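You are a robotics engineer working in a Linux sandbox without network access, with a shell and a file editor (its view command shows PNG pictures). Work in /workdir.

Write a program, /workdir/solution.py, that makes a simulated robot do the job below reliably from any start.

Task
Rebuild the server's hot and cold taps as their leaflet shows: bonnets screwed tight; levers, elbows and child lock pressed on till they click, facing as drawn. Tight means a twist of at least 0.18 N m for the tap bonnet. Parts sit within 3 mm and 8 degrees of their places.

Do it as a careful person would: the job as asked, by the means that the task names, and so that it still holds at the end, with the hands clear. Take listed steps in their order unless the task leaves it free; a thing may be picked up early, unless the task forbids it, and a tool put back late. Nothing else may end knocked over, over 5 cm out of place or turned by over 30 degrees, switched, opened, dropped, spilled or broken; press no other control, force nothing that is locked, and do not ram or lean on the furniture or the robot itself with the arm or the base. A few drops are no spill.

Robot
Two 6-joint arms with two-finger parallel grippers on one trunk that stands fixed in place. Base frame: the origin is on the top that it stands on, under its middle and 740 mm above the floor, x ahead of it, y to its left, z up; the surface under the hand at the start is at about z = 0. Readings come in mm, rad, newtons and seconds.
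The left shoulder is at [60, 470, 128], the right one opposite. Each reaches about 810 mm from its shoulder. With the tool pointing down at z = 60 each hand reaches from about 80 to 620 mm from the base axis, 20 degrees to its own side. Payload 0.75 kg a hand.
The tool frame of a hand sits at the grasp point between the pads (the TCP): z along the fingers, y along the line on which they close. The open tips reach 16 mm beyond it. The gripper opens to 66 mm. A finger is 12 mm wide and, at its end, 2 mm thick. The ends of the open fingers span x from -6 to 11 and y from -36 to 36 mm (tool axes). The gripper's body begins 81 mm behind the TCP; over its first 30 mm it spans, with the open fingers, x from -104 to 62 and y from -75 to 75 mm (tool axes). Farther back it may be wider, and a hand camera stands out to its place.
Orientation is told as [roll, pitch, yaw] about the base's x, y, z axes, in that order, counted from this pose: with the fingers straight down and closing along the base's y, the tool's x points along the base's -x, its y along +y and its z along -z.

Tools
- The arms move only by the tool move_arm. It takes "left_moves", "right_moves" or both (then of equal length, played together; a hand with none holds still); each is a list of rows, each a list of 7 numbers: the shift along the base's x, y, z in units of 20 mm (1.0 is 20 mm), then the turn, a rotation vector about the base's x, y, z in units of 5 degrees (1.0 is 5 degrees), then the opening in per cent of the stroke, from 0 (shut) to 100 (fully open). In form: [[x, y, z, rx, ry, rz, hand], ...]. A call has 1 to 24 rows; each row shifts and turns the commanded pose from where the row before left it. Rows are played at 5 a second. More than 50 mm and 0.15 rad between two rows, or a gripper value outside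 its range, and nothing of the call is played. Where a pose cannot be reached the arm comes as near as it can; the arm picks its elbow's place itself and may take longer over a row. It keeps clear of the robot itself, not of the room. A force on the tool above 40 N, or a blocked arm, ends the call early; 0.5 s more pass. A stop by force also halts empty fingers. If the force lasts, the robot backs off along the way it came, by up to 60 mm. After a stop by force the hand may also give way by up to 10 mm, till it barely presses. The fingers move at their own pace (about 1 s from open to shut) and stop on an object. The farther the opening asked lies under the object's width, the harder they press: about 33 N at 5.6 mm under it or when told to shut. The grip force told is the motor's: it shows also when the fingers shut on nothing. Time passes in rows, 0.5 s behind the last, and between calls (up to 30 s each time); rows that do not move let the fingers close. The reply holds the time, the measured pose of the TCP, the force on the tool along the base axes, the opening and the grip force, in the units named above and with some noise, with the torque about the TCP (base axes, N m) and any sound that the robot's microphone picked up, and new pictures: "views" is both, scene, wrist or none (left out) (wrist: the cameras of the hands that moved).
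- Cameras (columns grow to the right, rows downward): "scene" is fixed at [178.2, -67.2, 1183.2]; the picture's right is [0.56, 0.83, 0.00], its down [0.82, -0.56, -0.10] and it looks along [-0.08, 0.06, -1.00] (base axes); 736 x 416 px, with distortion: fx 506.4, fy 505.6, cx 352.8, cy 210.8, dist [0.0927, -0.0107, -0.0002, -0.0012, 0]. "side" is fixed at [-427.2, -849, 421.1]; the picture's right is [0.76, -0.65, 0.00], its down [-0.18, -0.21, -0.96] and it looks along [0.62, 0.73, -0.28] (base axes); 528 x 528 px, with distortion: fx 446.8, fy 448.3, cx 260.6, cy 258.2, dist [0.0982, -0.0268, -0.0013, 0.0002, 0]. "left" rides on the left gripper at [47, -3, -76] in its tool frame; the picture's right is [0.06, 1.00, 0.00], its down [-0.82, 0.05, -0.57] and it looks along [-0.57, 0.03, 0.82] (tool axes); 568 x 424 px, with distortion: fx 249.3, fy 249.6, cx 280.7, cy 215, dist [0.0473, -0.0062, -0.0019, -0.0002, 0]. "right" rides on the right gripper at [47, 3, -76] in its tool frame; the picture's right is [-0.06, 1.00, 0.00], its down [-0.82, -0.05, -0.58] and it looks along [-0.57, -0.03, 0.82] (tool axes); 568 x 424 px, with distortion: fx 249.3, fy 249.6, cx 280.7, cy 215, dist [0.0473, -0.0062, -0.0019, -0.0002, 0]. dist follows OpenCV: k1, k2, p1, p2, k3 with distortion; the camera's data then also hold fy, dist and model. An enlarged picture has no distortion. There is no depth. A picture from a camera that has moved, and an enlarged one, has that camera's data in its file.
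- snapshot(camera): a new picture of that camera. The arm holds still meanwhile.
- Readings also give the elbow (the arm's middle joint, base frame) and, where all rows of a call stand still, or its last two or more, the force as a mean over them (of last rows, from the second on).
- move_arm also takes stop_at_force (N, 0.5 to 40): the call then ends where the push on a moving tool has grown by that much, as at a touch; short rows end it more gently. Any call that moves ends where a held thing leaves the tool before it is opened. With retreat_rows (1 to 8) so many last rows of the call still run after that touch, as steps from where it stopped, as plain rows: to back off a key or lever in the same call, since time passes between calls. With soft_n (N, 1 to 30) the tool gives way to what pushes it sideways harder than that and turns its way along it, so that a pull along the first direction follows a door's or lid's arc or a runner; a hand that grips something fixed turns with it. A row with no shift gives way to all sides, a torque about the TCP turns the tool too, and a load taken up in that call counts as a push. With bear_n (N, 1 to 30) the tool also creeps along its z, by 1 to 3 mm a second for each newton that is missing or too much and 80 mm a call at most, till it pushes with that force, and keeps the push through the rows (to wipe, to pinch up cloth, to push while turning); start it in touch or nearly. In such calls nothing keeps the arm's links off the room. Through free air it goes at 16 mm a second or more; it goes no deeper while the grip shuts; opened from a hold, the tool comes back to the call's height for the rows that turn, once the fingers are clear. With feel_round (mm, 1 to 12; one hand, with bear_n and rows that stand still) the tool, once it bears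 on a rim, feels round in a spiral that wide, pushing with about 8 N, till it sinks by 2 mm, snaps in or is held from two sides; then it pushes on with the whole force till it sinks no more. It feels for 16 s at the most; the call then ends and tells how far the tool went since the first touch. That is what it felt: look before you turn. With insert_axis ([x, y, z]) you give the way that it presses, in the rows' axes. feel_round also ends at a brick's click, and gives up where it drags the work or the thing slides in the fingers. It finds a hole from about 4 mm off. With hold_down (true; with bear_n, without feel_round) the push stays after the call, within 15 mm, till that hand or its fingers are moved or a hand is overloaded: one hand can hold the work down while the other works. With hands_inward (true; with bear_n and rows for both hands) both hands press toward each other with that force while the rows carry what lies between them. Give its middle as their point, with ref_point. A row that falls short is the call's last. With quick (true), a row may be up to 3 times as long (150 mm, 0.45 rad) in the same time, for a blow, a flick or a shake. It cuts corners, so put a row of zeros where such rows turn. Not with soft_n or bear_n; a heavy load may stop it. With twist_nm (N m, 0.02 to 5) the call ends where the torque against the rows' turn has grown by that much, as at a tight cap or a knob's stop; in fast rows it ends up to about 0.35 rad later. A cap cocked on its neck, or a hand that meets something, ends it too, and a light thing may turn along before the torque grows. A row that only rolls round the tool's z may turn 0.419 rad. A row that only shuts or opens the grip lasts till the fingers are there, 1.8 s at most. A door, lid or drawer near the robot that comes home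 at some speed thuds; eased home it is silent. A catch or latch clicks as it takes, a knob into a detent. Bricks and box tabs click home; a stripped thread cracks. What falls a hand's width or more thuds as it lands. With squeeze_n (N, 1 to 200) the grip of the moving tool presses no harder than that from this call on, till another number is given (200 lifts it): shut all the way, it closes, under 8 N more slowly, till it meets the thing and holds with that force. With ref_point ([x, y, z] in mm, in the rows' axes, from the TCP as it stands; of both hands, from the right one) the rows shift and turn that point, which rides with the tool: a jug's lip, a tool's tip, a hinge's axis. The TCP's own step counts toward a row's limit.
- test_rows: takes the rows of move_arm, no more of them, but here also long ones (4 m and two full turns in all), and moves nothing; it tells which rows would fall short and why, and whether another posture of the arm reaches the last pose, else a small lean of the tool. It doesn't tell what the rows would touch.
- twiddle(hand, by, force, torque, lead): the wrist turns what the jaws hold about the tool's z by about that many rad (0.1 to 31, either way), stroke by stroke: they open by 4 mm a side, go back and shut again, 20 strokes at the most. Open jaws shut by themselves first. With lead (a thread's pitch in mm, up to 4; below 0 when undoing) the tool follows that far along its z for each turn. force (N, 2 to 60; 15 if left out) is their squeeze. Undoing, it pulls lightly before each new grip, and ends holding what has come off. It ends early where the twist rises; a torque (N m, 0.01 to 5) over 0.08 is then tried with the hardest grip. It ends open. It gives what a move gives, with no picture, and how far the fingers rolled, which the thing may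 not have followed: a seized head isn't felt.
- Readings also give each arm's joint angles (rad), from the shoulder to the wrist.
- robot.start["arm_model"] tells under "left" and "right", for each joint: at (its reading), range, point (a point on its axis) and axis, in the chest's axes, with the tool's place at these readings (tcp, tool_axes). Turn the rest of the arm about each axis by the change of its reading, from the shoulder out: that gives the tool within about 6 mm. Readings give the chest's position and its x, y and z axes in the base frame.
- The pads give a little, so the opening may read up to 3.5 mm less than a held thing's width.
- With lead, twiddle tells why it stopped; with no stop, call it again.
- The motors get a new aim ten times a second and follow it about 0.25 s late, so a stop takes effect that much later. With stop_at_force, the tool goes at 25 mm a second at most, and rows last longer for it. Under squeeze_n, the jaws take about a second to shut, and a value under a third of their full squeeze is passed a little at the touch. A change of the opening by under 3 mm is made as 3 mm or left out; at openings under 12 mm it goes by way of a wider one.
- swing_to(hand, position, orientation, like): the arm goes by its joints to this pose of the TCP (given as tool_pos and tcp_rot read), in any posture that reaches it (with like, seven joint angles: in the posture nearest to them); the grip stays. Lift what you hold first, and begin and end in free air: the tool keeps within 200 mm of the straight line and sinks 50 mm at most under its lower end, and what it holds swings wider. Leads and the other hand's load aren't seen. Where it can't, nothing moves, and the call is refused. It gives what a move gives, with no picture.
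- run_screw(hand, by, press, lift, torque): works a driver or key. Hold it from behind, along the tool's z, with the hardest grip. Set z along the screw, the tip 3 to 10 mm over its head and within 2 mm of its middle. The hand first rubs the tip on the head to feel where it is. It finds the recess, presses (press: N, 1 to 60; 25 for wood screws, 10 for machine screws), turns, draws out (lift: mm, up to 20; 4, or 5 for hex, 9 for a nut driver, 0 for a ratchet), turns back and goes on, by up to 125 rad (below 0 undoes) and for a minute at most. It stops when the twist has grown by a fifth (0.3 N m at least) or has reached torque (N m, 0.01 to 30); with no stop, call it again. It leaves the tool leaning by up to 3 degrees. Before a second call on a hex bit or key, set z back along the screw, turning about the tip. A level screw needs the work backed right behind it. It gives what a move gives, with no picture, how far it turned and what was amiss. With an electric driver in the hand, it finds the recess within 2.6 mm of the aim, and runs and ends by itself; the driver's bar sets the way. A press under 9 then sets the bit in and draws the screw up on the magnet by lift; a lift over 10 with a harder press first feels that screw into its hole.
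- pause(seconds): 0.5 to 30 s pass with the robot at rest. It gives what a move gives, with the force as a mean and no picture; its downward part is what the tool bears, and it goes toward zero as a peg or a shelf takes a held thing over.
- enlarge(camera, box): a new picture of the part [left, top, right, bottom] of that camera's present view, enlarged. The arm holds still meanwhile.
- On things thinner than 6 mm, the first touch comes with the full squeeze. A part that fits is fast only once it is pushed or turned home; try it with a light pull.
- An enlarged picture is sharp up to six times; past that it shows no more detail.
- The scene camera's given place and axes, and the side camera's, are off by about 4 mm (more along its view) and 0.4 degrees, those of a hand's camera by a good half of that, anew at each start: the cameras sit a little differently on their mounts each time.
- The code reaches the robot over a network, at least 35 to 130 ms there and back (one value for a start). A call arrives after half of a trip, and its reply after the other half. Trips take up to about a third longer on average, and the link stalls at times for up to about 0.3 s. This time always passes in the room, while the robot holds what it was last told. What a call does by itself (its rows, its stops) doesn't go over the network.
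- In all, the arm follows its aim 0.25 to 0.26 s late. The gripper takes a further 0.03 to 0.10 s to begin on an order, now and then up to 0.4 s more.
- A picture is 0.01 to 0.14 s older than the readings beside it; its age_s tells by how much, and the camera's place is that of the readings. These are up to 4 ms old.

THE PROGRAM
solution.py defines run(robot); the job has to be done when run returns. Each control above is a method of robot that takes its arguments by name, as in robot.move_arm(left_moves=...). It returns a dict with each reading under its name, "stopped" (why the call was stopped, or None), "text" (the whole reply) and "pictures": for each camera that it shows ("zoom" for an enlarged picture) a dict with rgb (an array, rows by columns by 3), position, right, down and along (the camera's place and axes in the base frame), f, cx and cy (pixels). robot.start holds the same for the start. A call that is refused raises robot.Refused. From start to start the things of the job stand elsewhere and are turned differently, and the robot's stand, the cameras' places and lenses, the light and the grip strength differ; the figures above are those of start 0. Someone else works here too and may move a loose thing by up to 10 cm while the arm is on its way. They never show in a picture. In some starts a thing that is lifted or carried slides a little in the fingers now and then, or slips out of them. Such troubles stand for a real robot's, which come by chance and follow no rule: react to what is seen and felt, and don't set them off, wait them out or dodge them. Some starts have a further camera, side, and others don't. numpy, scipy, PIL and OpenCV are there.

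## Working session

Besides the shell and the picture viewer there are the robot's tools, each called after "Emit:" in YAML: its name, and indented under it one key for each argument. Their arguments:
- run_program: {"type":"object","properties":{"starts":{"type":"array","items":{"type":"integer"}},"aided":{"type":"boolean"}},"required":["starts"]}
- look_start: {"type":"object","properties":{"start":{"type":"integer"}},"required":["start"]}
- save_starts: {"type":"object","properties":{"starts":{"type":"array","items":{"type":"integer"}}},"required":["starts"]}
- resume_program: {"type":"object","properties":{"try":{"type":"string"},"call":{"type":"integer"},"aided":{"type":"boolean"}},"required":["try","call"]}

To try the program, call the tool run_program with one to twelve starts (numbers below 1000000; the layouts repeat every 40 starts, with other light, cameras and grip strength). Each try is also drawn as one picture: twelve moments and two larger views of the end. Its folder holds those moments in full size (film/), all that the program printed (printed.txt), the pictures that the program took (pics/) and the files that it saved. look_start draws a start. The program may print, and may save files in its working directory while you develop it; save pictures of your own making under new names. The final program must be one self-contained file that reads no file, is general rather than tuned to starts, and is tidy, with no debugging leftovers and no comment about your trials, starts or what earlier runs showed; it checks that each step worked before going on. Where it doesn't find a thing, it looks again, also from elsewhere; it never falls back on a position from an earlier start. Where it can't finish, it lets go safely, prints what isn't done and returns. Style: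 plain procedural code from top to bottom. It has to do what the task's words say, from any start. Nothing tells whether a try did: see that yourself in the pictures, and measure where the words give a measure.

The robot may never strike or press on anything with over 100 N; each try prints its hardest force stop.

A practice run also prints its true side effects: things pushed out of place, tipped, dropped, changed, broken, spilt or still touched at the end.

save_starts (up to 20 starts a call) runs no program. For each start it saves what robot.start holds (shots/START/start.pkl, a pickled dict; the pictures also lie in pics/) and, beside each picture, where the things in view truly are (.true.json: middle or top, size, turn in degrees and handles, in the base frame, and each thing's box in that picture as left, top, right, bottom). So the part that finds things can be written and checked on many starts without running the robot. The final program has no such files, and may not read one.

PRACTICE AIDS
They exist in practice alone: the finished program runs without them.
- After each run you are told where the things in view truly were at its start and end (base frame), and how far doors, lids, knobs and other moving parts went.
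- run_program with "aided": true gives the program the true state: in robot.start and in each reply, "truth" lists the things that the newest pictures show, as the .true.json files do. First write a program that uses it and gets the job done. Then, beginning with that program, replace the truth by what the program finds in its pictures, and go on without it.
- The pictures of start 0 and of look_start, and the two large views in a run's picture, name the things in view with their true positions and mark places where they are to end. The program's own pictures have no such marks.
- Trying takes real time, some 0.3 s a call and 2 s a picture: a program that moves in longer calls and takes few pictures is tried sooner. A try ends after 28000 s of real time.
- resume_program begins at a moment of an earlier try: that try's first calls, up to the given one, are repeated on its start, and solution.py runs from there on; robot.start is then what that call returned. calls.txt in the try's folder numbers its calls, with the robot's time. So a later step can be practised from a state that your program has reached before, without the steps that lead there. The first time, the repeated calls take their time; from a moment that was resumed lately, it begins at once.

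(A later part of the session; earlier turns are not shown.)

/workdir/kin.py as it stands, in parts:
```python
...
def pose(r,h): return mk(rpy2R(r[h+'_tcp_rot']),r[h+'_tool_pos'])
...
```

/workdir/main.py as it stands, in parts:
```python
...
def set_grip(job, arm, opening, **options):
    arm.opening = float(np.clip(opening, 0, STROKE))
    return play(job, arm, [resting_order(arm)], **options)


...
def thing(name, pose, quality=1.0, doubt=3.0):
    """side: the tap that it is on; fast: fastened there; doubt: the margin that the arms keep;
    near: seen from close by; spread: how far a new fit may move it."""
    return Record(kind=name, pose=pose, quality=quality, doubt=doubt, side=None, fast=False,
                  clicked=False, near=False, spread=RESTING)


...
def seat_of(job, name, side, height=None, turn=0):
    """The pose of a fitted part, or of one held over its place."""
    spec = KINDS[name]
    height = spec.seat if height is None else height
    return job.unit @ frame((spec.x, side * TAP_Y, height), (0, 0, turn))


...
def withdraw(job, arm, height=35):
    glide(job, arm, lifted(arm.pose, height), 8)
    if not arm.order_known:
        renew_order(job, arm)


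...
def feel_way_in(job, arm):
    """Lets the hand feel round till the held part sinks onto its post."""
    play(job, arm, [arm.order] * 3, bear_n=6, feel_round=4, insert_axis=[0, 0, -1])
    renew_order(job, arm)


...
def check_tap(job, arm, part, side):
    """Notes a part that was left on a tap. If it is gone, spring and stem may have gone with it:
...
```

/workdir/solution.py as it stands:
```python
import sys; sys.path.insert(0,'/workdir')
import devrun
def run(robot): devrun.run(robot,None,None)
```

```bash
cd /workdir && cat src/a_geometry.py src/b_models.py; cat devrun.py
```

```text
"""Rebuilds the server's hot and cold taps as their leaflet shows.

Things are located by fitting their outlines to the edges in pictures. The tap unit itself
serves to calibrate both arms. Lengths are in mm; a pose is a 4 x 4 matrix in the base frame.
"""
from collections import Counter
from itertools import product
from types import SimpleNamespace as Record

import cv2
import numpy as np
from scipy.optimize import least_squares
from scipy.spatial.transform import Rotation

inv = np.linalg.inv
norm = np.linalg.norm


# ---------------------------------------------------------------------------------- geometry

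def unit(v):
    v = np.asarray(v, float)
    return v / np.maximum(norm(v, axis=-1, keepdims=True), 1e-12)


def pose_of(axes, place):
    pose = np.zeros(np.shape(axes)[:-2] + (4, 4))
    pose[..., :3, :3], pose[..., :3, 3], pose[..., 3, 3] = axes, place, 1
    return pose


def frame(place=(0, 0, 0), degrees=(0, 0, 0)):
    """The pose at a place, turned by a rotation vector in degrees."""
    return pose_of(Rotation.from_rotvec(np.radians(degrees)).as_matrix(), place)


def swing(point, degrees):
    """The turn about a point."""
    return frame(point, degrees) @ frame(-np.asarray(point))


def motion(six):
    """The pose for a shift and a rotation vector in rad."""
    return pose_of(Rotation.from_rotvec(six[..., 3:]).as_matrix(), six[..., :3])


def six_of(pose):
    turn = Rotation.from_matrix(pose[..., :3, :3]).as_rotvec()
    return np.concatenate([pose[..., :3, 3], turn], -1)


def apply(pose, points):
    return np.asarray(points, float) @ pose[:3, :3].T + pose[:3, 3]


def lifted(pose, height):
    return frame((0, 0, height)) @ pose


def angle_between(a, b):
    return np.degrees(np.arccos(np.clip(np.sum(unit(a) * unit(b), -1), -1, 1)))


def heading(v):
    return np.degrees(np.arctan2(v[1], v[0]))


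# ------------------------------------------------------------------------------------ shapes
# A shape is a list of pieces: turned bodies, boxes and drawn lines.

def turned(profile, rings=(), bore=(), at=np.eye(4)):
    """A body about z. Profile, visible rings and bore are lists of (height, radius)."""
    profile = np.array(profile, float)
    low, high, radius = profile[0, 0], profile[-1, 0], profile[:, 1].max()
    return Record(form="turned", at=at, profile=profile, rings=rings, bore=np.array(bore, float),
                  middle=np.array([0, 0, (low + high) / 2]),
                  half=np.array([radius, radius, (high - low) / 2]))


def box(half, at, rounding=0.0):
    return Record(form="box", at=at, middle=np.zeros(3), half=np.array(half, float),
                  rounding=rounding)


def drawn(points):
    return Record(form="drawn", at=np.eye(4), points=np.array(points, float))


def placed(shape, pose):
    return [Record(**{**vars(piece), "at": pose @ piece.at}) for piece in shape]


def solid(shape):
    return [piece for piece in shape if piece.form != "drawn"]


def middle_of(shape):
    corners = np.vstack([apply(p.at, p.middle + p.half * np.array([[1], [-1]]))
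                         for p in solid(shape)])
    return (corners.min(0) + corners.max(0)) / 2


def hull_points(piece):
    """Points whose convex hull is the piece, with some more along its length."""
    if piece.form == "box":
        steps = np.linspace(-1, 1, 4)
        return apply(piece.at, piece.half * np.stack(np.meshgrid(*[steps] * 3), -1).reshape(-1, 3))
    z = np.r_[piece.profile[:, 0], np.linspace(*piece.profile[[0, -1], 0], 5)][:, None]
    r, a = np.interp(z, *piece.profile.T), np.radians(np.arange(0, 360, 15))
    return apply(piece.at, np.stack([r * np.cos(a), r * np.sin(a), z + 0 * a], -1).reshape(-1, 3))


def heights_of(shape, pose):
    z = apply(pose, np.vstack([hull_points(piece) for piece in solid(shape)]))[:, 2]
    return z.min(), z.max()


def inner_points(shape):
    points = []
    for piece in solid(shape):
        steps = np.stack(np.meshgrid(*[np.linspace(-0.85, 0.85, 6)] * 3), -1).reshape(-1, 3)
        grid = apply(piece.at, piece.middle + piece.half * steps)
        points.append(grid[encloses(piece, grid)])
    return np.vstack(points)


def covering_balls(shape, margin):
    """Balls (x, y, z, radius, margin) in a row along each piece."""
    balls = []
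    for piece in solid(shape):
        wide = piece.half[0] if piece.form == "turned" else norm(piece.half[:2])
        count = int(piece.half[2] / wide) + 1
        step = piece.half[2] / count
        for z in step * np.arange(1 - count, count, 2):
            balls.append([*apply(piece.at, piece.middle + [0, 0, z]), np.hypot(wide, step), margin])
    return balls


def round_about(point, radius):
    return point + radius * np.vstack([np.eye(3), -np.eye(3)])


def encloses(piece, points, skin=0.15):
    p = apply(inv(piece.at), points)
    if piece.form == "box":
        return distance_to(piece, points) < -skin
    z, r = p[..., 2], np.hypot(p[..., 0], p[..., 1])
    wall = np.minimum(np.interp(z - skin, *piece.profile.T), np.interp(z + skin, *piece.profile.T))
    inside = (np.abs(z - piece.middle[2]) < piece.half[2] - skin) & (r < wall - skin)
    return inside & (r > np.interp(z, *piece.bore.T) + skin) if len(piece.bore) else inside


def distance_to(piece, points):
    """Signed distance to a box, or to the cylinder round a turned body."""
    p = np.abs(apply(inv(piece.at), points) - piece.middle)
    if piece.form == "box":
        d = p - (piece.half - piece.rounding)
        return norm(np.maximum(d, 0), axis=-1) + np.minimum(d.max(-1), 0) - piece.rounding
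    side, end = np.hypot(p[..., 0], p[..., 1]) - piece.half[0], p[..., 2] - piece.half[2]
    outside = np.hypot(np.maximum(side, 0), np.maximum(end, 0))
    return outside + np.minimum(np.maximum(side, end), 0)


def along_line(a, b, step):
    count = max(1, int(norm(b - a) / step))
    share = (np.arange(count) + 0.5)[:, None] / count
    return a + (b - a) * share, np.tile(unit(b - a), (count, 1))


def edges_of(piece, eye, step):
    """Points and directions along the edges that a piece shows to an eye."""
    eye = apply(inv(piece.at), eye)
    found = [(np.zeros((0, 3)), np.zeros((0, 3)))]
    if piece.form == "drawn":
        found += [along_line(a, b, step) for a, b in zip(piece.points, piece.points[1:])]
    elif piece.form == "turned":
        for z, r in piece.rings:
            a = np.linspace(0, 2 * np.pi, max(10, int(2 * np.pi * r / step)), endpoint=False)
            c, s = np.cos(a), np.sin(a)
            found.append((np.c_[r * c, r * s, z + 0 * a], np.c_[-s, c, 0 * a]))
        for (z0, r0), (z1, r1) in zip(piece.profile, piece.profile[1:]):
            cosine = (r0 + (r1 - r0) * (eye[2] - z0) / (z1 - z0)) / max(norm(eye[:2]), 1e-6)
            if z1 - z0 > 1.2 and abs(cosine) < 1:
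                for a in np.arctan2(eye[1], eye[0]) + np.arccos(cosine) * np.array([1, -1]):
                    out = np.array([np.cos(a), np.sin(a), 0])
                    found.append(along_line(out * r0 + [0, 0, z0], out * r1 + [0, 0, z1], step))
    else:
        core = np.diag(piece.half - piece.rounding)
        for i in range(3):
            for a, b in ((1, 1), (1, -1), (-1, 1), (-1, -1)):
                u, v = a * core[(i + 1) % 3], b * core[(i + 2) % 3]
                out = unit(np.cross(core[i], u + v - eye))
                out *= np.sign(out @ (unit(u) + unit(v)))
                if piece.rounding == 0 or min(out @ u, out @ v) >= 0:
                    middle = u + v + piece.rounding * out
                    found.append(along_line(middle - core[i], middle + core[i], step))
    points, directions = (np.vstack(x) for x in zip(*found))
    return apply(piece.at, points), directions @ piece.at[:3, :3].T


def hidden_by(shape, points, eye):
    rays = unit(eye - points)
    hidden = np.zeros(len(points), bool)
    for piece in solid(shape):
        to_middle = apply(piece.at, piece.middle) - points
        nearest = np.sum(to_middle * rays, 1)
        chord = np.sqrt(np.maximum(piece.half @ piece.half - np.sum(to_middle ** 2, 1)
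                                   + nearest ** 2, 0))
        ask = ~hidden & (chord > 0) & (nearest + chord > 0.4)
        first, last = np.maximum(nearest - chord, 0.4)[ask], (nearest + chord)[ask]
        steps = first[:, None] + (last - first)[:, None] * np.linspace(0, 1, 30) ** 1.5
        samples = points[ask, None] + rays[ask, None] * steps[..., None]
        hidden[ask] = encloses(piece, samples).any(1)
    return hidden


# -------------------------------------------------------------------------------- the things
# The tap unit's frame lies on the top between the taps, with x toward the manifold and y toward
# the hot tap. A part's frame lies in the middle of its underside, turned as when it is fitted.

HOT, COLD = 1, -1
TAP_Y, POST_X, RIM_Z, MANIFOLD_Z = 48.0, 62.0, 82.0, 63.9
PEDESTAL = np.array([48.0, 0, 18])
COIL_PITCH = 2.9


def tap_unit():
    shape = [box((19.9, 84.85, 29.95), frame((59.9, 0, 33.95)), 5.5),
             box((64.3, 114.3, 2), frame((28.3, 0, 2)), 0.5)]
    for side in (HOT, COLD):
        y = side * TAP_Y
        label = [(45.7, 3.8), (58, 3.8), (58, 34.2), (45.7, 34.2), (45.7, 3.8)]
        shape += [
            turned([(21.5, 5.84), (34.5, 7.6)], [(21.5, 5.84)], (), frame((0, y, 0))),
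            turned([(34.5, 7.6), (44, 15.17), (62.1, 15.17)], [(44, 15.17)],
                   [(49.9, -1), (50, 10.27)], frame((0, y, 0))),
            turned([(62.15, 19.12), (65.05, 19.12)], [(62.15, 19.12), (65.05, 19.12)],
                   [(0, 10.27)], frame((0, y, 0))),
            turned([(65.05, 13.82), (81.2, 13.82), (RIM_Z, 13)], [(80.6, 10.27)],
                   [(80.6, 10.27), (RIM_Z, 11.5)], frame((0, y, 0))),
            turned([(MANIFOLD_Z, 5.08), (74.3, 5.08)], [(MANIFOLD_Z, 5.08)], (),
                   frame((POST_X, y, 0))),
            turned([(13, 7.6), (40, 7.6)], [(40, 7.6)], (), frame((0, y, 50.75), (0, 90, 0))),
            drawn([(a, side * b, MANIFOLD_Z) for a, b in label])]
        shape += [turned([(4, 4.44), (5, 4.44)], [(5, 4.44)], (), frame((x, side * 104.25, 0)))
                  for x in (-26.35, 82.7)]
    return shape


def lever_shape(with_peg):
    shape = [turned([(0, 11), (18.8, 11)], [(0, 11), (18.8, 11)]),
             box((12, 8.95, 5.25), frame((-21, 0, 5.2)), 1.4),
             box((11.8, 12.9, 5.35), frame((-40.05, 0, 5.15)), 3.6)]
    return shape + [turned([(18.8, 3), (24.8, 3), (25.8, 2)], [(25.8, 2)])] * with_peg


def elbow_shape():
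    outlet = frame((0, 0, 20.5), (0, 90, 0))
    return [turned([(0.35, 8.95), (25, 8.95), (28, 5.9)], [(0.35, 8.95), (14, 8.95), (28, 5.9)],
                   [(14, 6), (14.1, -1)]),
            turned([(7, 6.2), (28.5, 6.2)], [(28.5, 6.2)], (), outlet),
            turned([(19.85, 8.9), (22, 8.9)], [(19.85, 8.9), (22, 8.9)], (), outlet)]


UNIT = tap_unit()
UNIT_MIDDLE = frame((30, 0, 50))

SHAPES = {
    "cup": [turned([(0, 8.4), (1.55, 9.93), (19.5, 9.93), (20, 9.5)],
                   [(1.55, 9.93), (6.15, 9.93), (19.5, 9.93), (20, 4.8), (18.45, 3.26)],
                   [(5.9, -1), (6, 3.26), (18.45, 3.26), (20, 4.8)])],
    "stem": [turned([(0, 3), (14.1, 3)], [(0, 3)]),
             turned([(14.1, 7), (16.7, 7)], [(14.1, 7), (16.7, 7)]),
             turned([(16.7, 3), (50.8, 3), (52, 1.8)], [(52, 1.8)])],
    "spring": [turned([(0.7, 6.5), (15, 6.5)], [(0.7, 6.5), (15.3, 6.2), (15.3, 5.05)],
                      [(0, 5.05)])],
    "ring": [turned([(0.5, 18.4), (4.6, 18.4)], [(0.5, 18.4), (4.6, 18.4), (4.5, 14.05), (0.5, 14.05)],
                    [(0, 14.05)])],
    "bonnet": [turned([(0.4, 18.7), (19.5, 18.7), (19.6, 18.5), (22.4, 18.5)],
                      [(0.4, 18.7), (22.3, 18.5), (22.4, 4.05), (1.2, 14.4)],
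                      [(0, 15.6), (19, 14.4), (19.1, 4.05)])],
    "elbow": elbow_shape(),
    "red lever": lever_shape(True),
    "blue lever": lever_shape(False),
    "block": [box((75, 28, 4), frame((0, 0, 4))),
              turned([(8, 16), (18, 16)], [(8, 16), (18, 16)], (), frame((48, 0, 0))),
              turned([(8, 3.5), (16, 3.5)], [(16, 3.5)]),
              turned([(8, 8.5), (18, 8.5)], [(8, 8.5), (18, 8.5), (18, 3.5)], (), frame((-48, 0, 0)))],
    "leaflet": [box((1, 210, 152), frame((76, 0, 132), (0, 30, 0)))],
    "lock": [turned([(0.1, 9), (11.6, 9), (13.6, 7)], [(0.1, 9), (11.6, 9), (13.6, 7), (0, 4.3)],
                    [(8.5, 3.3), (8.6, -1)])],
}

# The edge of a finger near its tip as the hand's camera sees it; y counts from the pad.
FINGER_EDGE = np.array([(13.35, 13.05, -9.35), (8.42, 1.65, 15.97), (8.72, 0, 15.06),
                        (-1.09, -0.1, 14.85), (-10.05, 2.43, -9.35)])
# Cuts through a finger: z, least and greatest x, inner and outer y.
FINGER_CUTS = np.array([(15.5, -1.1, 8.6, 0, 2), (-9.35, -10.05, 13.35, 2.4, 13.05),
                        (-35, -22.5, 22, 4.8, 23), (-50, -30, 30, 6, 28), (-78, -22, 22, 8, 28)])


def finger_points(points, width):
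    return [(points + [0, width / 2, 0]) * [1, side, 1] for side in (1, -1)]


def hand_balls(width):
    """Balls (x, y, z, radius, margin) in the tool frame that cover the hand."""
    balls = []
    for z in (14.6, 12, 8.5, 4, -2, -9, -18, -30, -45, -64):
        low, high, inner, outer = (np.interp(-z, -FINGER_CUTS[:, 0], c) for c in FINGER_CUTS.T[1:])
        r = (outer - inner) / 2
        for x in np.linspace(low + r, high - r, 3):
            balls += [(x, side * (width / 2 + inner + r), z, r, (15 - z) / 25) for side in (1, -1)]
    balls += [(x, y, -90, 14, 4) for x in (-12, 12) for y in np.linspace(-64, 64, 8)]
    balls += [(x, y, z, 16, 5) for x, z in ((-92, -110), (-71, -123)) for y in (-8, 8)]
    balls += [(51, 0, -82, 12, 4), (33, 0, -84, 8, 4), (-45, 0, -122, 16, 5), (-8, 0, -115, 28, 5),
              (0, 0, -150, 32, 6), (0, 0, -195, 42, 8)]
    return np.array(balls)


PINCH, TIP = np.array([3.7, 0, 14.0]), np.array([3.7, 0, 16.0])
UPRIGHT, LYING, INVERTED = (0, 0, 0), (0, 90, 0), (180, 0, 0)
ANY_HUE = (-180, 540)


def hold(point, width, turns=range(0, 360, 15), axis=(0, 0, 1), cost=0.0, aside=0.0):
    """Frames in a part, with y along the line on which the fingers close, and its width there."""
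    frames = [frame(point, np.multiply(axis, turn)) @ frame((0, aside, 0)) for turn in turns]
    return Record(frames=frames, width=width, cost=cost)


def kind(sides, colour, rests, holds, seat, mouth, let_go, squeeze, **more):
    """colour: one or more ranges of its lightness, chroma and hue.
    rests: the ways it can rest on a top, as turns about its x, y and z; the usual ones lead.
    seat, mouth, let_go: its underside's height when home, at the first touch and when released.
    clear: the height from which it has to come straight down.
    stir, lead: the circling and the offset toward the camera with which it is put in.
    short: how far toward the shoulder it is aimed; on an edge, the arm gives way outward.
    lean: the most that the tool may lean while it is put in.
    cant: how the tool is tipped for that, so that a finger inside it keeps off the stem.
    by_feel: whether it is held firmly, and felt onto its post where it sticks.
    opens: how much the fingers open to let it go.
    top: the height on it where it is pressed home, and the fingers' opening for that.
    """
    usual = dict(usual=1, x=0.0, round=True, soft=False, clear=mouth, stir=0.6, lead=0.0, short=0.0,
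                 lean=29, cant=np.eye(4), by_feel=False, opens=8, top=None, grey=ANY_HUE in colour)
    return Record(sides=sides, colour=np.reshape(colour, (-1, 3, 2)), rests=rests, holds=holds, seat=seat,
                  mouth=mouth, let_go=let_go, squeeze=squeeze, **{**usual, **more})


def lever_kind(side, colour, tilt):
    return kind([side], colour, [UPRIGHT, (180, -tilt, 0), (90, 0, -2.5), (-90, 0, 2.5)],
                [hold((0, 0, 9), 22, (0, 180, -15, 15, 165, 195)),
                 hold((-18, 0, 5.2), 10.5, (90, -90), (1, 0, 0), 0.5)],
                95, 108.2, 99, 15, round=False, top=(18.8, 13))


# In the leaflet's order.
KINDS = {
    "cup": kind([HOT, COLD], [(15, 101), (12, 150), (160, 215), (1, 25), (4, 150), (135, 225)],
                [UPRIGHT, LYING, INVERTED],
                [hold((0, 0, 15), 19.8)], 50, RIM_Z, 73, 5, soft=True, stir=1.2, lead=0.7),
    "stem": kind([HOT, COLD], [(0, 72), (0, 19), ANY_HUE], [UPRIGHT, (0, 96.7, 0)],
                 [hold((0, 0, 32), 6), hold((0, 0, 45), 6, cost=0.5)], 56, 70, 60, 10, clear=RIM_Z,
                 lean=59),
    "spring": kind([HOT, COLD], [(0, 101), (0, 24), ANY_HUE], [UPRIGHT, LYING],
                   [hold((0, 0, 9.5), 12.6)], 72.7, 108, 90, 8, usual=2, lean=59),
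    "ring": kind([HOT, COLD], [(0, 55), (0, 15), ANY_HUE], [UPRIGHT],
                 [hold((0, 0, 2.8), 5.3, aside=15.75)], 66, 84, 82.3, 10, clear=108, opens=3, stir=0,
                 cant=swing(PINCH - [0, 15.75, 0], (6, 0, 0))),
    "bonnet": kind([HOT, COLD], [(48, 101), (0, 27), ANY_HUE], [UPRIGHT, LYING, INVERTED],
                   [hold((0, 0, 12), 37)], 71, 88, 78, 12, clear=108),
    "elbow": kind([HOT, COLD], [(15, 90), (46, 150), (39, 68)],
                  [(90, 0, -5.3), (-90, 0, 5.3), UPRIGHT, (0, 37, 0), (180, 3, 0)],
                  [hold((0, 0, 15), 18, (0, 180)), hold((9.9, 0, 20.35), 37.8, (90, 270), cost=2),
                   hold((0, 0, 14), 28, (90, -90), (1, 0, 0), 2)],
                  64, 76, 67, 6, usual=2, x=POST_X, round=False, soft=True, short=1.0,
                  by_feel=True, top=(28, 0)),
    "red lever": lever_kind(HOT, [(15, 95), (22, 150), (5, 43)], 18),
    "blue lever": lever_kind(COLD, [(10, 101), (11, 150), (240, 305)], 12.5),
    "lock": kind([HOT], [(45, 101), (14, 150), (88, 120), (30, 101), (48, 150), (70, 120)],
                 [UPRIGHT, LYING, INVERTED], [hold((0, 0, 6.5), 18)], 114, 121, 116, 12,
                 top=(13.6, 0)),
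}
"""dev only: runs main.run with event logging"""
import sys; sys.path.insert(0,'/workdir')
import harness as H, numpy as np, pickle, os, traceback, time, shutil, importlib.util
from harness import P
NAMES={'cup':'valve cup','stem':'valve stem','spring':'valve spring','ring':'sealing ring','bonnet':'tap bonnet','elbow':'inlet elbow','red lever':'red tap lever','blue lever':'blue tap lever','lock':'child lock button'}
LOOKS=45
def r1(v): return np.round(np.asarray(v,float),1).tolist()
def r0(v): return np.round(np.asarray(v,float)).astype(int).tolist()
def instrument(M,d='.',save=True):
    os.makedirs(d+'/fits',exist_ok=True); S=H.STATE; last={}; HELD=open(d+'/held.pkl','wb')
    def wrap(name,after=None,before=None):
        f=getattr(M,name,None)
        if f is None: return
        def g(*a,**k):
            b=before(*a,**k) if before else None
            r=f(*a,**k)
            if after:
                try: after(r,b,*a,**k)
                except Exception as e: P('logerr',name,repr(e))
            return r
        setattr(M,name,g)
    def pic(view,shape,pose,screens=()):
        S['k']+=1
        if save: H.cv2.imwrite(d+'/fits/%03d.jpg'%S['k'],H.draw(M,view,shape,pose,screens,step=2),[H.cv2.IMWRITE_JPEG_QUALITY,85])
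        return 'pic%d'%S['k']
    def TT(kind,near):
        t=H.truth(NAMES[kind],near)[:1]
        return 'TRUE %s z%s yaw%d tilt%d'%(r0(t[0]['centre'][:2]),r0(t[0]['foot_top_z']),t[0]['yaw'],t[0]['tilt']) if t else ''
    def desc(p): return '%s%s q%.2f%s%s'%(p.kind,r0(M.place_of(p)),p.quality,'' if p.pose[2,2]>.95 else ' up%.1f'%p.pose[2,2],'n' if p.near else '')
    wrap('hand_view',lambda r,b,*a,**k:last.update(view=r))
    wrap('locate',lambda r,b,*a,**k:last.update(loc=r))
    wrap('fit',lambda r,b,*a,**k:last.update(fit=r,q=max(last.get('q',0),r.quality)))
    wrap('colour_share',lambda r,b,*a,**k:last.update(col=r))
    wrap('calibrate',lambda r,b,job:P('CALIB',r,r1(job.unit[:3,3]),[r1(np.degrees(a.offsets)) for a in job.arms]))
    wrap('search',lambda r,b,job,names,*a:P('SEARCHED',names if len(names)==1 else 'all','missing',M.missing(job,names),[desc(p) for p in job.things if p.side is None and (p.quality<.7 if len(names)>1 else p.kind in names)]))
    wrap('look_closer',lambda r,b,job,part,arm=None:P(' closer',desc(part),'->',[desc(p) for p in M.loose(job,part.kind)],pic(last['view'],M.SHAPES[part.kind],min(M.loose(job,part.kind)+[part],key=lambda p:M.norm(M.place_of(p)-M.place_of(part))+20*(p is part)).pose)))
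    wrap('move_part',lambda r,b,job,plan:r or P('MOVE FAILED'),lambda job,plan:P('==',desc(plan.part),'side',plan.target.side,plan.arm.hand,'cost %.1f %.1f'%(plan.cost,plan.way.cost),'sort',r0(plan.way.sort),'q',r1(M.joints_for(plan.arm,plan.part.pose@plan.way.grip))))
    wrap('look_at_part',lambda r,b,job,arm,part,*a:P('  look',r,'q%.2f col%.2f'%(last['loc'].quality,last.get('col',0)),'d',r1(M.place_of(part)-b),pic(last['view'],M.SHAPES[part.kind],last['loc'].pose)),lambda job,arm,part,*a:M.place_of(part))
    wrap('close_on',lambda r,b,job,plan:P('  grip w%.1f f%.1f'%(plan.arm.width,job.reply[plan.arm.hand+'_gripper_force']),'miss',r1(M.miss(plan.arm,plan.start))))
    def lih(r,b,job,plan,*a):
        arm=plan.arm; A=M.frame(M.PINCH); dd=M.six_of(M.inv(A)@plan.held@M.inv(b)@A); pose=arm.pose@plan.held
        v=last['view']; pickle.dump(dict(n=S['n'],kind=plan.part.kind,way=plan.way,pose=arm.pose,width=arm.width,before=b,after=plan.held,ok=bool(r),png=H.cv2.imencode('.png',v.rgb)[1],mask=H.cv2.imencode('.png',v.mask)[1],f=v.f,centre=v.centre,cam=v.pose),HELD); HELD.flush()
        P('  held' if r else '  NOT HELD','q%.2f w%.1f'%(last['q'],arm.width),'d',r1(dd[:3]),r0(np.degrees(dd[3:])),pic(last['view'],M.held_shape(arm,plan),pose),'' if r else TT(plan.part.kind,pose[:3,3]))
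    wrap('look_in_hand',lih,lambda job,plan,*a:(last.update(q=0),plan.held)[1])
    wrap('unit_shift',lambda r,b,job,view,point,*a:last.update(us='us q%.2f %s'%(last['fit'].quality,r1(M.apply(r,point)-point))))
    wrap('stir_down',lambda r,b,job,arm,start,goal,*a:P('  lowered',r,last.get('us'),'from',b[0],'to',r1(M.apply(arm.pose,M.PINCH)-M.apply(goal,M.PINCH)),'dF',r0(np.array(job.reply[arm.hand+'_ft_force'])-b[1]),'w%.1f'%arm.width,'lean',int(M.angle_between(goal[:3,2],[0,0,-1]))),lambda job,arm,start,*a:(r1(M.apply(arm.pose,M.PINCH)-M.apply(start,M.PINCH)),np.array(job.reply[arm.hand+'_ft_force'])))
    def ins(r,b,job,arm,part,side,*a):
        o=M.inv(M.seat_of(job,part.kind,side))@part.pose
        P('  INSPECT',part.kind,side,r,'q%.2f col%.2f'%(part.quality,last.get('col',0)),r1(o[:3,3]),'tilt%d turn%d'%(M.angle_between(o[:3,2],[0,0,1]),M.heading(o[:3,0])),last.get('us'),pic(last['view'],M.SHAPES[part.kind],part.pose,M.placed(M.UNIT,job.unit)),TT(part.kind,part.pose[:3,3]))
    wrap('inspect',ins)
    wrap('come_down_on',lambda r,b,job,arm,part,h,roll,*a:P('  down on',part.kind,arm.hand,'h%.1f roll%d'%(h,roll),r is not None,last.get('us')))
    def tw(r,b,job,arm,point,first,lastr,*a):
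        if abs(first-lastr)>6 or r>.012: P('   twist %d..%d lag %.3f w%.1f'%(first,lastr,r,arm.width),job.reply[arm.hand+'_torque'],r1(M.apply(arm.pose,M.PINCH)-point))
    wrap('twist',tw)
    wrap('set_grip',lambda r,b,job,arm,o,**k:abs(o-35.4)<.5 and k and P('  light grip w%.1f f%.1f'%(arm.width,job.reply[arm.hand+'_gripper_force'])))
    wrap('settle',lambda r,b,job,arm,goal,*a:a==(0.45,0.9) and P('  ring at',r1(M.apply(arm.pose,M.PINCH)-M.apply(goal,M.PINCH)),'lean',int(M.angle_between(goal[:3,2],[0,0,-1])),'w%.1f'%arm.width,last.get('us')))
    def pl(r,b,job,arm,*a,**k):
        if last.get('pressing'): P('    play',r,'tipz %.1f'%M.apply(arm.pose,M.TIP)[2],job.reply[arm.hand+'_ft_force']) if len(a[0])==11 else None
    wrap('play',pl)
    wrap('press',lambda r,b,job,part:(last.update(pressing=0),P('  PRESSED',part.kind,r,'clicked',part.clicked)),lambda *a:last.update(pressing=1))
    wrap('screw_down',lambda r,b,job,part:P('  SCREWED',r))
    wrap('put_back',None,lambda job,plan:P('PUT BACK',plan.part.kind))
    wrap('put_down',lambda r,b,job,plan:r and P('  put down',r0(job.things[-1].pose[:3,3]),TT(plan.part.kind,job.things[-1].pose[:3,3])))
    wrap('lower',lambda r,b,job,plan,goal,attempt:(r is None or r>=3.2) and P('  STUCK',plan.part.kind,r and round(r,1),'attempt',attempt))
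    wrap('feel_way_in',lambda r,b,job,arm:P('  FELT',r1(arm.pose[:3,3]),arm.order_known,'w%.1f'%arm.width))
    wrap('fasten',lambda r,b,job,part:r or P('FASTEN FAILED',part.kind,part.side))
    wrap('assemble',lambda r,b,job:P('ASSEMBLED',r))
    wrap('look_for_strays',None,lambda job,arm,name:P('STRAYS',name))
    def guard(job,arm,point,distance,*a):
        last['far']=last.get('far',0)+(distance==150)
        if last['far']>LOOKS: raise RuntimeError('dev: search too long')
    wrap('go_look',None,guard)
    wrap('hook_out',lambda r,b,job,plan:P('HOOKED',r,r0(M.place_of(plan.target.hooked)),TT('spring',M.place_of(plan.target.hooked))),lambda job,plan:P('  hook at',r1(M.place_of(plan.target.hooked)),TT('spring',M.place_of(plan.target.hooked))))
    wrap('settle',lambda r,b,job,arm,goal,*a:r or P('  settle failed',r1(M.miss(arm,goal)),r1(arm.q),job.reply[arm.hand+'_ft_force']))
    def ck(job,name):
        rb=job.robot; job.robot=None; pickle.dump((job,S['n']),open(d+'/ck_%s.pkl'%name.replace(' ',''),'wb')); job.robot=rb; P('STEP',name,'cpu %d'%time.process_time())
    ktd=M.kinds_to_do
    def kinds(job):
        t=ktd(job)
        if t and t[0]!=last.get('step'): last['step']=t[0]; ck(job,t[0])
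        return [] if t and t[0]==H.STATE.get('stop') else t
    M.kinds_to_do=kinds
def load_main(path):
    spec=importlib.util.spec_from_file_location('M',path); M=importlib.util.module_from_spec(spec); spec.loader.exec_module(M); return M
def upgrade(M,job,name):
    order=list(M.KINDS); job.in_hand=None
    for t in job.things:
        if not hasattr(t,'fast'): t.fast=t.side is not None and order.index(t.kind)<order.index(name); t.clicked=False
def run(robot,resume=None,stop=None):
    shutil.copy('/workdir/main.py','main_used.py'); M=load_main('main_used.py')
    robot=H.Proxy(robot); instrument(M); H.STATE['stop']=stop
    try:
        if resume:
            f='at_%d'%resume[2] if len(resume)==3 else 'ck_'+resume[1].replace(' ','')
            job,n=pickle.load(open('/workdir/runs/%s/%s.pkl'%(resume[0],f),'rb')); job.robot=robot; H.STATE['n']=n; upgrade(M,job,resume[1])
            if os.path.exists('/workdir/hook.py'): exec(open('/workdir/hook.py').read(),dict(M=M,job=job,P=P,np=np))
            print(M.assemble(job)); M.stand_back(job)
        else: M.run(robot)
    except Exception:
        e=traceback.format_exc(); P('DEV ABORT' if 'dev: ' in e[-60:] else e); print(e[-40:] if 'dev: ' in e[-60:] else e[-400:])
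    P('END cpu %d'%time.process_time())
```

```bash
cd /workdir && cat sol.sh mkat.py lo.sh an.py; W=160 ./lo.sh 053_start1036 640 760 | head -60
```

```text
#!/bin/bash
printf "import sys; sys.path.insert(0,'/workdir')\nimport devrun\ndef run(robot): devrun.run(robot,$1,$2)\n" > /workdir/solution.py
"""dev: replay a run offline; store the job as it is before the calls after N1,N2..., and all hand views"""
import sys,pickle,harness as H,devrun
run,Ns=sys.argv[1],sorted(map(int,sys.argv[2:])); d='/workdir/runs/'+run; M=devrun.load_main(d+'/main_used.py')
rb=H.Replay(d,open('/dev/null','w')); H.STATE['n']=0; box={}; tr=M.take_readings; hv=M.hand_view
def t(job,r): box['job']=job; return tr(job,r)
M.take_readings=t
def dump(name,*more):
    job=box['job']; r=job.robot; job.robot=None; pickle.dump((job,H.STATE['n'],*more),open(d+'/%s_%d.pkl'%(name,H.STATE['n']),'wb')); job.robot=r
def h(job,arm,*a):
    v=hv(job,arm,*a)
    if H.STATE['n'] in Ns: dump('view',v,arm.hand)
    return v
M.hand_view=h
class R:
    start=rb.start; Refused=rb.Refused
    def __getattr__(s,name):
        if H.STATE['n'] in Ns: dump('at')
        if H.STATE['n']>=Ns[-1]: print('done',run); sys.exit()
        return getattr(rb,name)
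M.run(R())
#!/bin/bash
# compact log view: lo.sh RUN [from] [to]
sed -e 's/^ *//' -e 's/, /,/g' -e 's/\.0\([],]\)/\1/g' -e 's/<move_arm> {} //' runs/$1/out.txt | awk -v a=${2:-0} -v b=${3:-99999} '{n=substr($2,2)+0; if(n>=a&&n<=b){$1="";print}}' | cut -c2-${W:-190}
"""dev: anomalies of a batch"""
import sys,glob,re
for d in sorted(glob.glob('runs/%s*'%sys.argv[1]),key=lambda d:int(d.split('start')[1])):
    L=open(d+'/out.txt').read().split('\n'); out=[]; step=''; n={}
    for l in L:
        l=re.sub(r'\.0([\],])',r'\1',l.strip().replace(', ',',')); t=l.split(None,1)[-1] if l else ''
        t=re.sub(' +',' ',t).replace('<move_arm> {} ','')
        m=re.search(r'STEP (.*) cpu',t)
        if m: step=m.group(1)
        bad=re.search(r'FAILED|NOT HELD|False|stopped|PUT BACK|thud|crack|REFUSED|failed|reach|Error|ABORT|HOOK|logerr|missing \[\'',t) and 'play' not in t
        m=re.search(r'INSPECT (.*?) -?1 True q(\S+).* tilt(\d+) turn(-?\d+)',t)
        if m and (int(m.group(3))>7 or float(m.group(2))<.55 or (abs(int(m.group(4)))>3 and re.search('lever|elbow',m.group(1)))): bad=1
        m=re.search(r'held q(\S+) w\S+ d \[(.*?)\] \[(.*?)\]',t)
        if m and (float(m.group(1))<.5 or max(abs(float(x)) for x in m.group(2).split(','))>2.5 or max(abs(float(x)) for x in m.group(3).split(','))>4): bad=1
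        if 'SEARCHED [' in t: bad=1
        if 'snap' in t: bad=0
        if bad:
            k=(step,re.sub(r'[-\d.]+','',t)[:25]); n[k]=n.get(k,0)+1
            if n[k]<=2: out.append('  '+step[:6]+' '+re.sub(r'us q\S+ \S+ ','',t).replace('out of reach,approached as far as the arm can','OOR')[:int(sys.argv[2]) if len(sys.argv)>2 else 140])
    print(d[5:],L[-2].strip()); print('\n'.join(out))
#642 closer elbow[240,240,15] q1.00 -> ['elbow[67,-151,10] q0.78 up0.0','elbow[241,239,15] q0.93n'] pic91
#642 == elbow[241,239,15] q0.93n side 1 left cost 0.3 0.1 sort [0,0,0] q [-0.9,0,2.3,-0,0.9,-0.4]
#645 look True q0.83 col0.95 d [0,0.3,0.6] pic92
#647 look True q0.84 col0.67 d [-0.4,0.2,-0.4] pic93
#651 grip w14.6 f5.6 miss [1.1,0.1]
#654 held q0.86 w14.6 d [-0.5,0.1,0.3] [0,0,-1] pic94
#657 held q0.54 w15.3 d [0.5,-0.2,-0.6] [-1,0,1] pic95
#660 held q0.50 w16.7 d [0.3,-0,-0.4] [0,0,-1] pic96
#663 lowered True us q0.69 [-0.4,-0.5,0.5] from [0.3,-0.1,1] to [0.3,-0.5,6.5] dF [-4,7,17] w16.7 lean 0
#663 STUCK elbow 6.5 attempt 0
#667 held q0.55 w16.7 d [0.2,-0,-0.2] [0,0,0] pic97
#670 held q0.50 w16.7 d [-0.1,0.1,0.1] [0,0,0] pic98
#674 <move_arm> {'bear_n': 6,'feel_round': 4,'insert_axis': [0,0,-1]} the left tool went since the first touch: [0.5,-0.1,-0.2]
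#674 FELT elbow clicked False w16.7
#681 INSPECT elbow 1 True q0.86 col0.81 [-0.6,0.2,1.8] tilt0 turn-16 us q0.64 [-0.1,-0.5,0.3] pic99 TRUE [363,85] z[65,93] yaw-107 tilt0
#688 down on elbow left h16.8 roll34 True us q0.69 [-0.1,-0,0.4]
#690 twist 34..51 lag -0.003 w17.0 [0.2,0.12,-0.03] [0.4,-0.2,1.1]
#696 INSPECT elbow 1 True q0.86 col0.91 [-0.3,0,1.7] tilt0 turn-2 us q0.66 [-0.1,-0.3,0.3] pic100 TRUE [364,87] z[65,93] yaw-93 tilt0
#701 down on elbow left h16.7 roll48 True us q0.70 [-0.4,-0.5,0.9]
#709 INSPECT elbow 1 True q0.86 col0.90 [-0.5,0.3,1.9] tilt0 turn-2 us q0.66 [-0.2,-0.4,0.2] pic101 TRUE [364,88] z[65,93] yaw-92 tilt0
#714 down on elbow left h32.0 roll0 True us q0.76 [0.2,-0,0.5]
#716 heard: snap
#716 play True tipz 90.2 [-3.3,5,3.2]
#717 PRESSED elbow True clicked True
#720 INSPECT elbow 1 True q0.81 col0.82 [-0.1,-0,-0.1] tilt0 turn-2 us q0.62 [0.5,-0.1,1.1] pic102 TRUE [364,88] z[64,92] yaw-92 tilt0
#726 closer elbow[67,-151,10] q0.78 up0.0 -> ['elbow[66,-150,9] q1.04 up-0.0n'] pic103
#726 == elbow[66,-150,9] q1.04 up-0.0n side None right cost 17.3 2.6 sort [2,0,0] q [1.6,0.1,2.2,-0.1,0.9,-1.4]
#729 look True q0.86 col0.90 d [0.6,-0.2,-1.2] pic104
#731 look True q0.87 col0.62 d [0.2,-0.1,-0.4] pic105
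#734 grip w25.2 f7.2 miss [0.5,0.1]
#737 held q0.88 w24.1 d [-0.2,0.2,0.3] [-1,0,0] pic106
#741 held q0.88 w24.1 d [-0.1,-0,0.2] [0,1,0] pic107
#746 put down [404,-348,11] TRUE [416,-339] z[-3,19] yaw-30 tilt90
#749 closer elbow[420,-340,10] q1.00 up0.0 -> ['elbow[420,-340,10] q1.02 up-0.0n'] pic108
#749 == elbow[420,-340,10] q1.02 up-0.0n side None right cost 11.0 4.4 sort [1,-45,0] q [0.5,0.8,1.3,-0.3,1.8,-0.5]
#752 look True q0.88 col0.99 d [-0.3,-0.2,-0.1] pic109
#754 look True q0.89 col0.92 d [0.1,-0.1,-0.2] pic110
#757 grip w34.3 f5.4 miss [0.7,1]
#760 held q0.88 w31.6 d [-0.4,0.3,1.2] [-1,-1,0] pic111
```

```bash
cd /workdir && cat src/c_vision.py src/f_calibration.py
```

```text
# ---------------------------------------------------------------------------------- pictures

def camera_pose(picture):
    u, _, v = np.linalg.svd(np.array([picture["right"], picture["down"], picture["along"]]).T)
    return pose_of(u @ v, picture["position"])


def shrunk(picture, f):
    """A picture with no longer a focal length than f: its edges are crisper, its grain is less."""
    share = min(f / picture["f"], 1.0)
    rgb = cv2.resize(picture["rgb"], None, fx=share, fy=share, interpolation=cv2.INTER_AREA)
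    centre = {key: (picture[key] + 0.5) * share - 0.5 for key in ("cx", "cy")}
    return {**picture, **centre, "rgb": rgb, "f": picture["f"] * share}


def make_view(picture, pose=None):
    """An undistorted picture in Lab colours, with its camera and a mask of what to ignore."""
    rgb, f = picture["rgb"], picture["f"]
    centre = np.array([picture["cx"], picture["cy"]])
    mask = np.zeros(rgb.shape[:2], np.uint8)
    if "dist" in picture:
        given = np.array([[f, 0, centre[0]], [0, picture.get("fy", f), centre[1]], [0, 0, 1]])
        square = np.array([[f, 0, centre[0]], [0, f, centre[1]], [0, 0, 1]])
        x, y = cv2.initUndistortRectifyMap(given, np.array(picture["dist"], float), None, square,
                                           rgb.shape[1::-1], cv2.CV_32FC1)
        rgb = cv2.remap(rgb, x, y, cv2.INTER_LINEAR, None, cv2.BORDER_REPLICATE)
        mask = cv2.remap(mask, x, y, cv2.INTER_NEAREST, None, cv2.BORDER_CONSTANT, 1)
    smooth = cv2.GaussianBlur(rgb.astype(np.float32) / 255, (0, 0), 0.8)
    return Record(rgb=rgb, lab=cv2.cvtColor(smooth, cv2.COLOR_RGB2Lab), f=f, centre=centre,
                  pose=camera_pose(picture) if pose is None else pose, size=rgb.shape[1::-1],
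                  mask=mask, responses={})


def pixels(view, points):
    p = apply(inv(view.pose), points)
    return p[..., :2] / np.maximum(p[..., 2:], 1.0) * view.f + view.centre


def on_plane(view, pixel, height):
    """Where the ray through a pixel meets a level plane."""
    ray = view.pose[:3, :3] @ np.r_[(np.asarray(pixel) - view.centre) / view.f, 1]
    return view.pose[:3, 3] + ray * (height - view.pose[2, 3]) / min(ray[2], -1e-3)


def in_sight(view, points):
    u = pixels(view, points)
    seen = (u > 3).all(1) & (u < np.array(view.size) - 4).all(1)
    seen[seen] = view.mask[u[seen, 1].astype(int), u[seen, 0].astype(int)] == 0
    return seen


def mask_out(view, points, margin):
    """Ignores the convex hull of some points, widened by a margin in pixels."""
    hull = cv2.convexHull(np.clip(pixels(view, points), -9000, 9000).astype(np.int32))
    cv2.fillConvexPoly(view.mask, hull, 1)
    cv2.polylines(view.mask, [hull], True, 1, 2 * int(np.ceil(margin)) + 1)


def outline(view, shape, pose, step, screens=()):
    """The visible edge points of a shape and their directions, in the shape's frame."""
    eye = apply(inv(pose), view.pose[:3, 3])
    points, directions = (np.vstack(x) for x in zip(*(edges_of(p, eye, step) for p in shape)))
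    seen = in_sight(view, apply(pose, points))
    seen[seen] = ~hidden_by(shape + placed(screens, inv(pose)), points[seen], eye)
    return points[seen], directions[seen]


def pixel_normals(view, pose, points, directions):
    u = pixels(view, apply(pose, points))
    t = unit(pixels(view, apply(pose, points + 0.05 * directions)) - u)
    return u, np.c_[-t[:, 1], t[:, 0]]


def nearest_edges(view, u, normals, width):
    """For each pixel the offset along its normal to the likeliest edge, and a weight."""
    pitch = max(0.5, width / 5)
    offsets = np.arange(-16, 17) * pitch
    image = view.lab if pitch < 1.3 else cv2.GaussianBlur(view.lab, (0, 0), 0.6 * pitch)
    profile = 0
    for aside in (-1.5, 0, 1.5):
        start = u + aside * np.c_[normals[:, 1], -normals[:, 0]]
        at = (start[:, None] + offsets[:, None] * normals[:, None]).astype(np.float32)
        profile += cv2.remap(image, at, None, cv2.INTER_LINEAR, None, cv2.BORDER_REPLICATE) / 3
    slope = norm(profile[:, 2:] - profile[:, :-2], axis=2) / (2 * min(pitch, 1.3))
    before, here, after, offsets = slope[:, :-2], slope[:, 1:-1], slope[:, 2:], offsets[2:-2]
    score = (here >= before) * (here >= after) * np.minimum(here, 12)
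    score = score * np.exp(-0.5 * (offsets / (1.5 * width)) ** 2)
    best = np.arange(len(u)), score.argmax(1)
    a, b, c = before[best], here[best], after[best]
    fine = np.clip(0.5 * (a - c) / np.minimum(a - 2 * b + c, -1e-6), -0.5, 0.5)
    return offsets[best[1]] + pitch * fine, (score[best] > 0) * b ** 2 / (b ** 2 + 1.5 ** 2)


def fit(view, shape, pose, about, spread, start=None, widths=(6, 4, 2.5, 1.5, 1, 1), step=1.0,
        screens=()):
    """Moves a shape from its expected pose till its outline lies on the picture's edges.

    The spread (3 x mm, 3 x degrees) tells how well that pose is known, along and round the axes
    of the frame `about`. The quality is the share of the outline that found an edge.
    """
    local = inv(about) @ pose
    shape = placed(shape, local)
    now = about if start is None else start @ inv(local)
    prior = np.diag(np.r_[spread[:3], np.radians(spread[3:])] ** -2.0)
    for i, width in enumerate(widths):
        if i % 2 == 0 or i == len(widths) - 1:
            points, directions = outline(view, shape, now, step, screens)
        if len(points) < 8:
            return Record(pose=pose, quality=0.0, count=0, covariance=inv(prior))
        u, normals = pixel_normals(view, now, points, directions)
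        offset, weight = nearest_edges(view, u, normals, width)
        seen_from = inv(view.pose) @ now
        p = apply(seen_from, points)
        pull = np.c_[normals, -np.sum(normals * p[:, :2], 1) / p[:, 2]] * view.f / p[:, 2:]
        pull = pull @ seen_from[:3, :3]
        jacobian = np.c_[pull, np.cross(points, pull)]
        so_far, x = six_of(inv(about) @ now), np.zeros(6)
        for scale in (width, width, width / 2, width / 2, width / 2):
            w = weight / (1 + ((offset - jacobian @ x) / scale) ** 2) ** 2 / (2 * width ** 2)
            information = jacobian.T @ (jacobian * w[:, None]) + prior
            x = np.linalg.solve(information, jacobian.T @ (w * offset) - prior @ so_far)
        now = now @ motion(x)
    quality = float(np.mean(weight * np.exp(-0.5 * (offset - jacobian @ x) ** 2)))
    return Record(pose=now @ local, quality=quality, count=len(points),
                  covariance=inv(information))


def edge_responses(view, shrink):
    """How much each pixel of the shrunk picture looks like an edge, for eight directions."""
    if shrink not in view.responses:
        image = cv2.resize(view.lab, None, fx=1 / shrink, fy=1 / shrink,
                           interpolation=cv2.INTER_AREA)
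        gx, gy = cv2.Sobel(image, -1, 1, 0) / 8, cv2.Sobel(image, -1, 0, 1) / 8
        xx, xy, yy = (gx * gx).sum(2), (gx * gy).sum(2), (gy * gy).sum(2)
        layers = []
        for a in np.arange(8) * np.pi / 8:
            c, s = float(np.cos(a)), float(np.sin(a))
            energy = np.maximum(c * c * xx + 2 * c * s * xy + s * s * yy, 0)
            r = (energy / (xx + yy + 1e-6)) ** 4 * energy / (energy + 9)
            layers.append(cv2.GaussianBlur(r, (0, 0), 0.9) - 0.7 * cv2.GaussianBlur(r, (0, 0), 5))
        view.responses[shrink] = np.array(layers)
    return view.responses[shrink]


def best_shift(view, shape, pose, reach, shrink, step, screens=()):
    """Slides an outline over the picture by up to `reach` pixels: best score and its shift."""
    points, directions = outline(view, shape, pose, step, screens)
    if len(points) < 8:
        return 0.0, np.zeros(2)
    u, normals = pixel_normals(view, pose, points, directions)
    n = int(reach / shrink) + 1
    padded = np.pad(edge_responses(view, shrink), ((0, 0), (n, n + 1), (n, n + 1)))
    layer = np.round(np.arctan2(normals[:, 1], normals[:, 0]) / np.pi * 8).astype(int) % 8
    corner = np.round((u + 0.5) / shrink - 0.5).astype(int)
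    score = sum(padded[k, y:y + 2 * n + 1, x:x + 2 * n + 1] for k, (x, y) in zip(layer, corner))
    y, x = np.unravel_index(score.argmax(), score.shape)
    return float(score.max()) / (len(points) + 10), shrink * np.array([x - n, y - n], float)


def swung(view, pose, point, shift):
    """A pose turned about the camera so that a point of it moves by some pixels."""
    eye = view.pose[:3, 3]
    ray = view.pose[:3, :3] @ np.r_[(pixels(view, point) + shift - view.centre) / view.f, 1]
    turn = np.degrees(np.cross(unit(point - eye), unit(ray)))
    return swing(eye, turn) @ pose


def slid(view, pose, point, shift):
    """A pose shifted level so that a point of it moves by some pixels."""
    return frame(on_plane(view, pixels(view, point) + shift, point[2]) - point) @ pose


def scale_at(view, point):
    """Pixels to the mm."""
    return view.f / max(apply(inv(view.pose), point)[2], 30.0)


def locate(view, shape, poses, reach, grain, spread, screens=(), keep=2):
    """The best fit of a shape within some reach of any of some poses; grain is the search's step."""
    centre, trials = middle_of(shape), []
    for pose in poses:
        middle = apply(pose, centre)
        scale = scale_at(view, middle)
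        shrink = int(np.clip(round(grain * scale), 1, 6))
        score, shift = best_shift(view, shape, pose, reach * scale, shrink, 1.5 * grain, screens)
        trials.append((score, slid(view, pose, middle, shift), shrink))
    trials.sort(key=lambda trial: -trial[0])
    fits = [fit(view, shape, pose, frame(apply(pose, centre)), spread, None,
                np.maximum(shrink * np.array([2, 1.5, 1, 0.6, 0, 0]), 1), grain, screens)
            for _, pose, shrink in trials[:keep]]
    return max(fits, key=lambda found: found.quality)

# ------------------------------------------------------------------------------- calibration

def measure_mount(arm, view):
    """Sets the camera's place on the hand by where it sees the finger tips."""
    view.pose, view.mask = arm.given_mount, np.zeros_like(view.mask)
    shape = [drawn(points) for points in finger_points(FINGER_EDGE, arm.width)]
    tips = frame((0, 0, 16))
    _, shift = best_shift(view, shape, np.eye(4), view.f / 10, view.f / 249, 1.0)
    found = fit(view, shape, np.eye(4), tips, (5, 5, 5, 0.2, 0.2, 0.2),
                swung(view, np.eye(4), tips[:3, 3], shift), step=0.7)
    if found.quality > 0.6:
        arm.mount = inv(found.pose) @ arm.given_mount
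    return found.quality > 0.6


def unit_corners(job):
    return apply(job.unit, [(x, y, z) for x in (-40, 96) for y in (-120, 120) for z in (0, 80)])


def pointing(arm, target, lean, roll, in_tool):
    """The tool leaning away from the shoulder, with a target at some place in its frame."""
    outward = heading(target - arm.shoulder)
    pose = frame(target, (0, 0, outward)) @ frame(degrees=(0, -lean, 0))
    return pose @ frame(degrees=(0, 0, roll)) @ pose_of(FINGERS_DOWN, 0) @ frame(-np.array(in_tool))


def sight_unit(job, arm, first):
    """Where the hand's camera sees the tap unit, with the weights of that measurement."""
    view = hand_view(job, arm, None if first else unit_corners(job))
    about = job.unit @ UNIT_MIDDLE
    trials = []
    for roll in (-6, -3, 0, 3, 6) if first else (0,):
        pose = about @ frame(degrees=(0, 0, roll)) @ inv(UNIT_MIDDLE)
        score, shift = best_shift(view, UNIT, pose, 70 if first else 30, 2, 3.0)
        trials.append((score, swung(view, pose, about[:3, 3], shift)))
    start = max(trials, key=lambda trial: trial[0])[1]
    found = fit(view, UNIT, start, start @ UNIT_MIDDLE, (20, 20, 20, 5, 5, 5), step=1.5)
    if found.quality < 0.5 or found.count < 200:
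        return None
    floor = np.diag(np.r_[[0.4] * 3, np.radians([0.1] * 3)] ** 2)
    return Record(arm=arm, reading=arm.q - arm.offsets,
                  seen=inv(arm.pose) @ found.pose @ UNIT_MIDDLE,
                  weights=inv(np.linalg.cholesky(4 * found.covariance + floor)))


def adjust(job, sightings, rough):
    """Finds the joint offsets and the unit's pose that explain all sightings best."""
    def unpack(x):
        return x[:12].reshape(2, 6), rough @ motion(np.r_[x[12:14], 0, 0, 0, x[14]])

    def misfit(x):
        offsets, pose = unpack(x)
        errors = [x / np.r_[np.radians([1.2, 1.2, 1.2, 3, 3, 3] * 2), 8, 8, 0.01]]
        for s in sightings:
            tool = tool_pose(s.arm, s.reading + offsets[HANDS.index(s.arm.hand)])
            errors.append(s.weights @ six_of(inv(pose @ UNIT_MIDDLE) @ tool @ s.seen))
        return np.concatenate(errors)

    solved = least_squares(misfit, np.zeros(15), loss="soft_l1", f_scale=2.0, x_scale="jac")
    offsets, job.unit = unpack(solved.x)
    for arm, found in zip(job.arms, offsets):
        arm.offsets = found
    take_readings(job, job.reply)
    return solved.fun[15:].reshape(-1, 6)


def calibrate(job):
    """Each arm looks at the tap unit from several sides."""
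    rough, sightings = job.unit, []
    for arm in job.arms:
        take_turn(job, arm)
        count = 0
        for lean, roll, distance in [(20, 0, 135), (5, 40, 120), (35, 0, 110), (5, -40, 120),
                                     (25, 25, 160), (25, -25, 160), (10, 0, 180)]:
            middle = (job.unit @ UNIT_MIDDLE)[:3, 3]
            q = joints_for(arm, np.array([pointing(arm, middle, lean + more, roll, (15, 0, distance))
                                          for more in range(0, 40, 5)]))
            q = q[in_range(arm, q) & (q[:, 2] > 0.55) & (clearance(job, arm, q, STROKE) > 20)]
            if count == 4 or not len(q) or not travel(job, arm, q[0], STROKE):
                continue
            sighting = sight_unit(job, arm, count == 0)
            if sighting:
                sightings.append(sighting)
                adjust(job, sightings, rough)
                count += 1
        if count < 2:
            return False
    return True
```

```bash
cd /workdir && ./py mkat.py 053_start1036 673 && sed -n 670,682p runs/053_start1036/calls.txt | cut -c1-150
cat > hook.py <<'E'
arm=job.arms[0]
P('before',np.round(arm.pose[:3,3],1))
M.feel_way_in(job,arm)
P('after',np.round(arm.pose[:3,3],1),job.reply['text'][:300])
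M.set_grip(job,arm,arm.opening); P('rest',np.round(arm.pose[:3,3],1))
M.set_grip(job,arm,26); P('open',np.round(arm.pose[:3,3],1))
M.withdraw(job,arm)
M.check_tap(job,arm,M.thing('elbow',M.seat_of(job,'elbow',1)),1)
raise RuntimeError('dev: stop')
E
./sol.sh "('053_start1036','elbow',673)" None
```

```text
done 053_start1036
670 973.6 s enlarge
671 974.9 s move_arm
672 975.7 s move_arm
673 976.5 s move_arm
674 995.1 s move_arm
675 996.0 s move_arm
676 996.8 s move_arm
677 998.4 s move_arm
678 999.3 s swing_to
679 1000.1 s swing_to
680 1002.0 s move_arm
681 1002.1 s enlarge
682 1003.7 s swing_to
```

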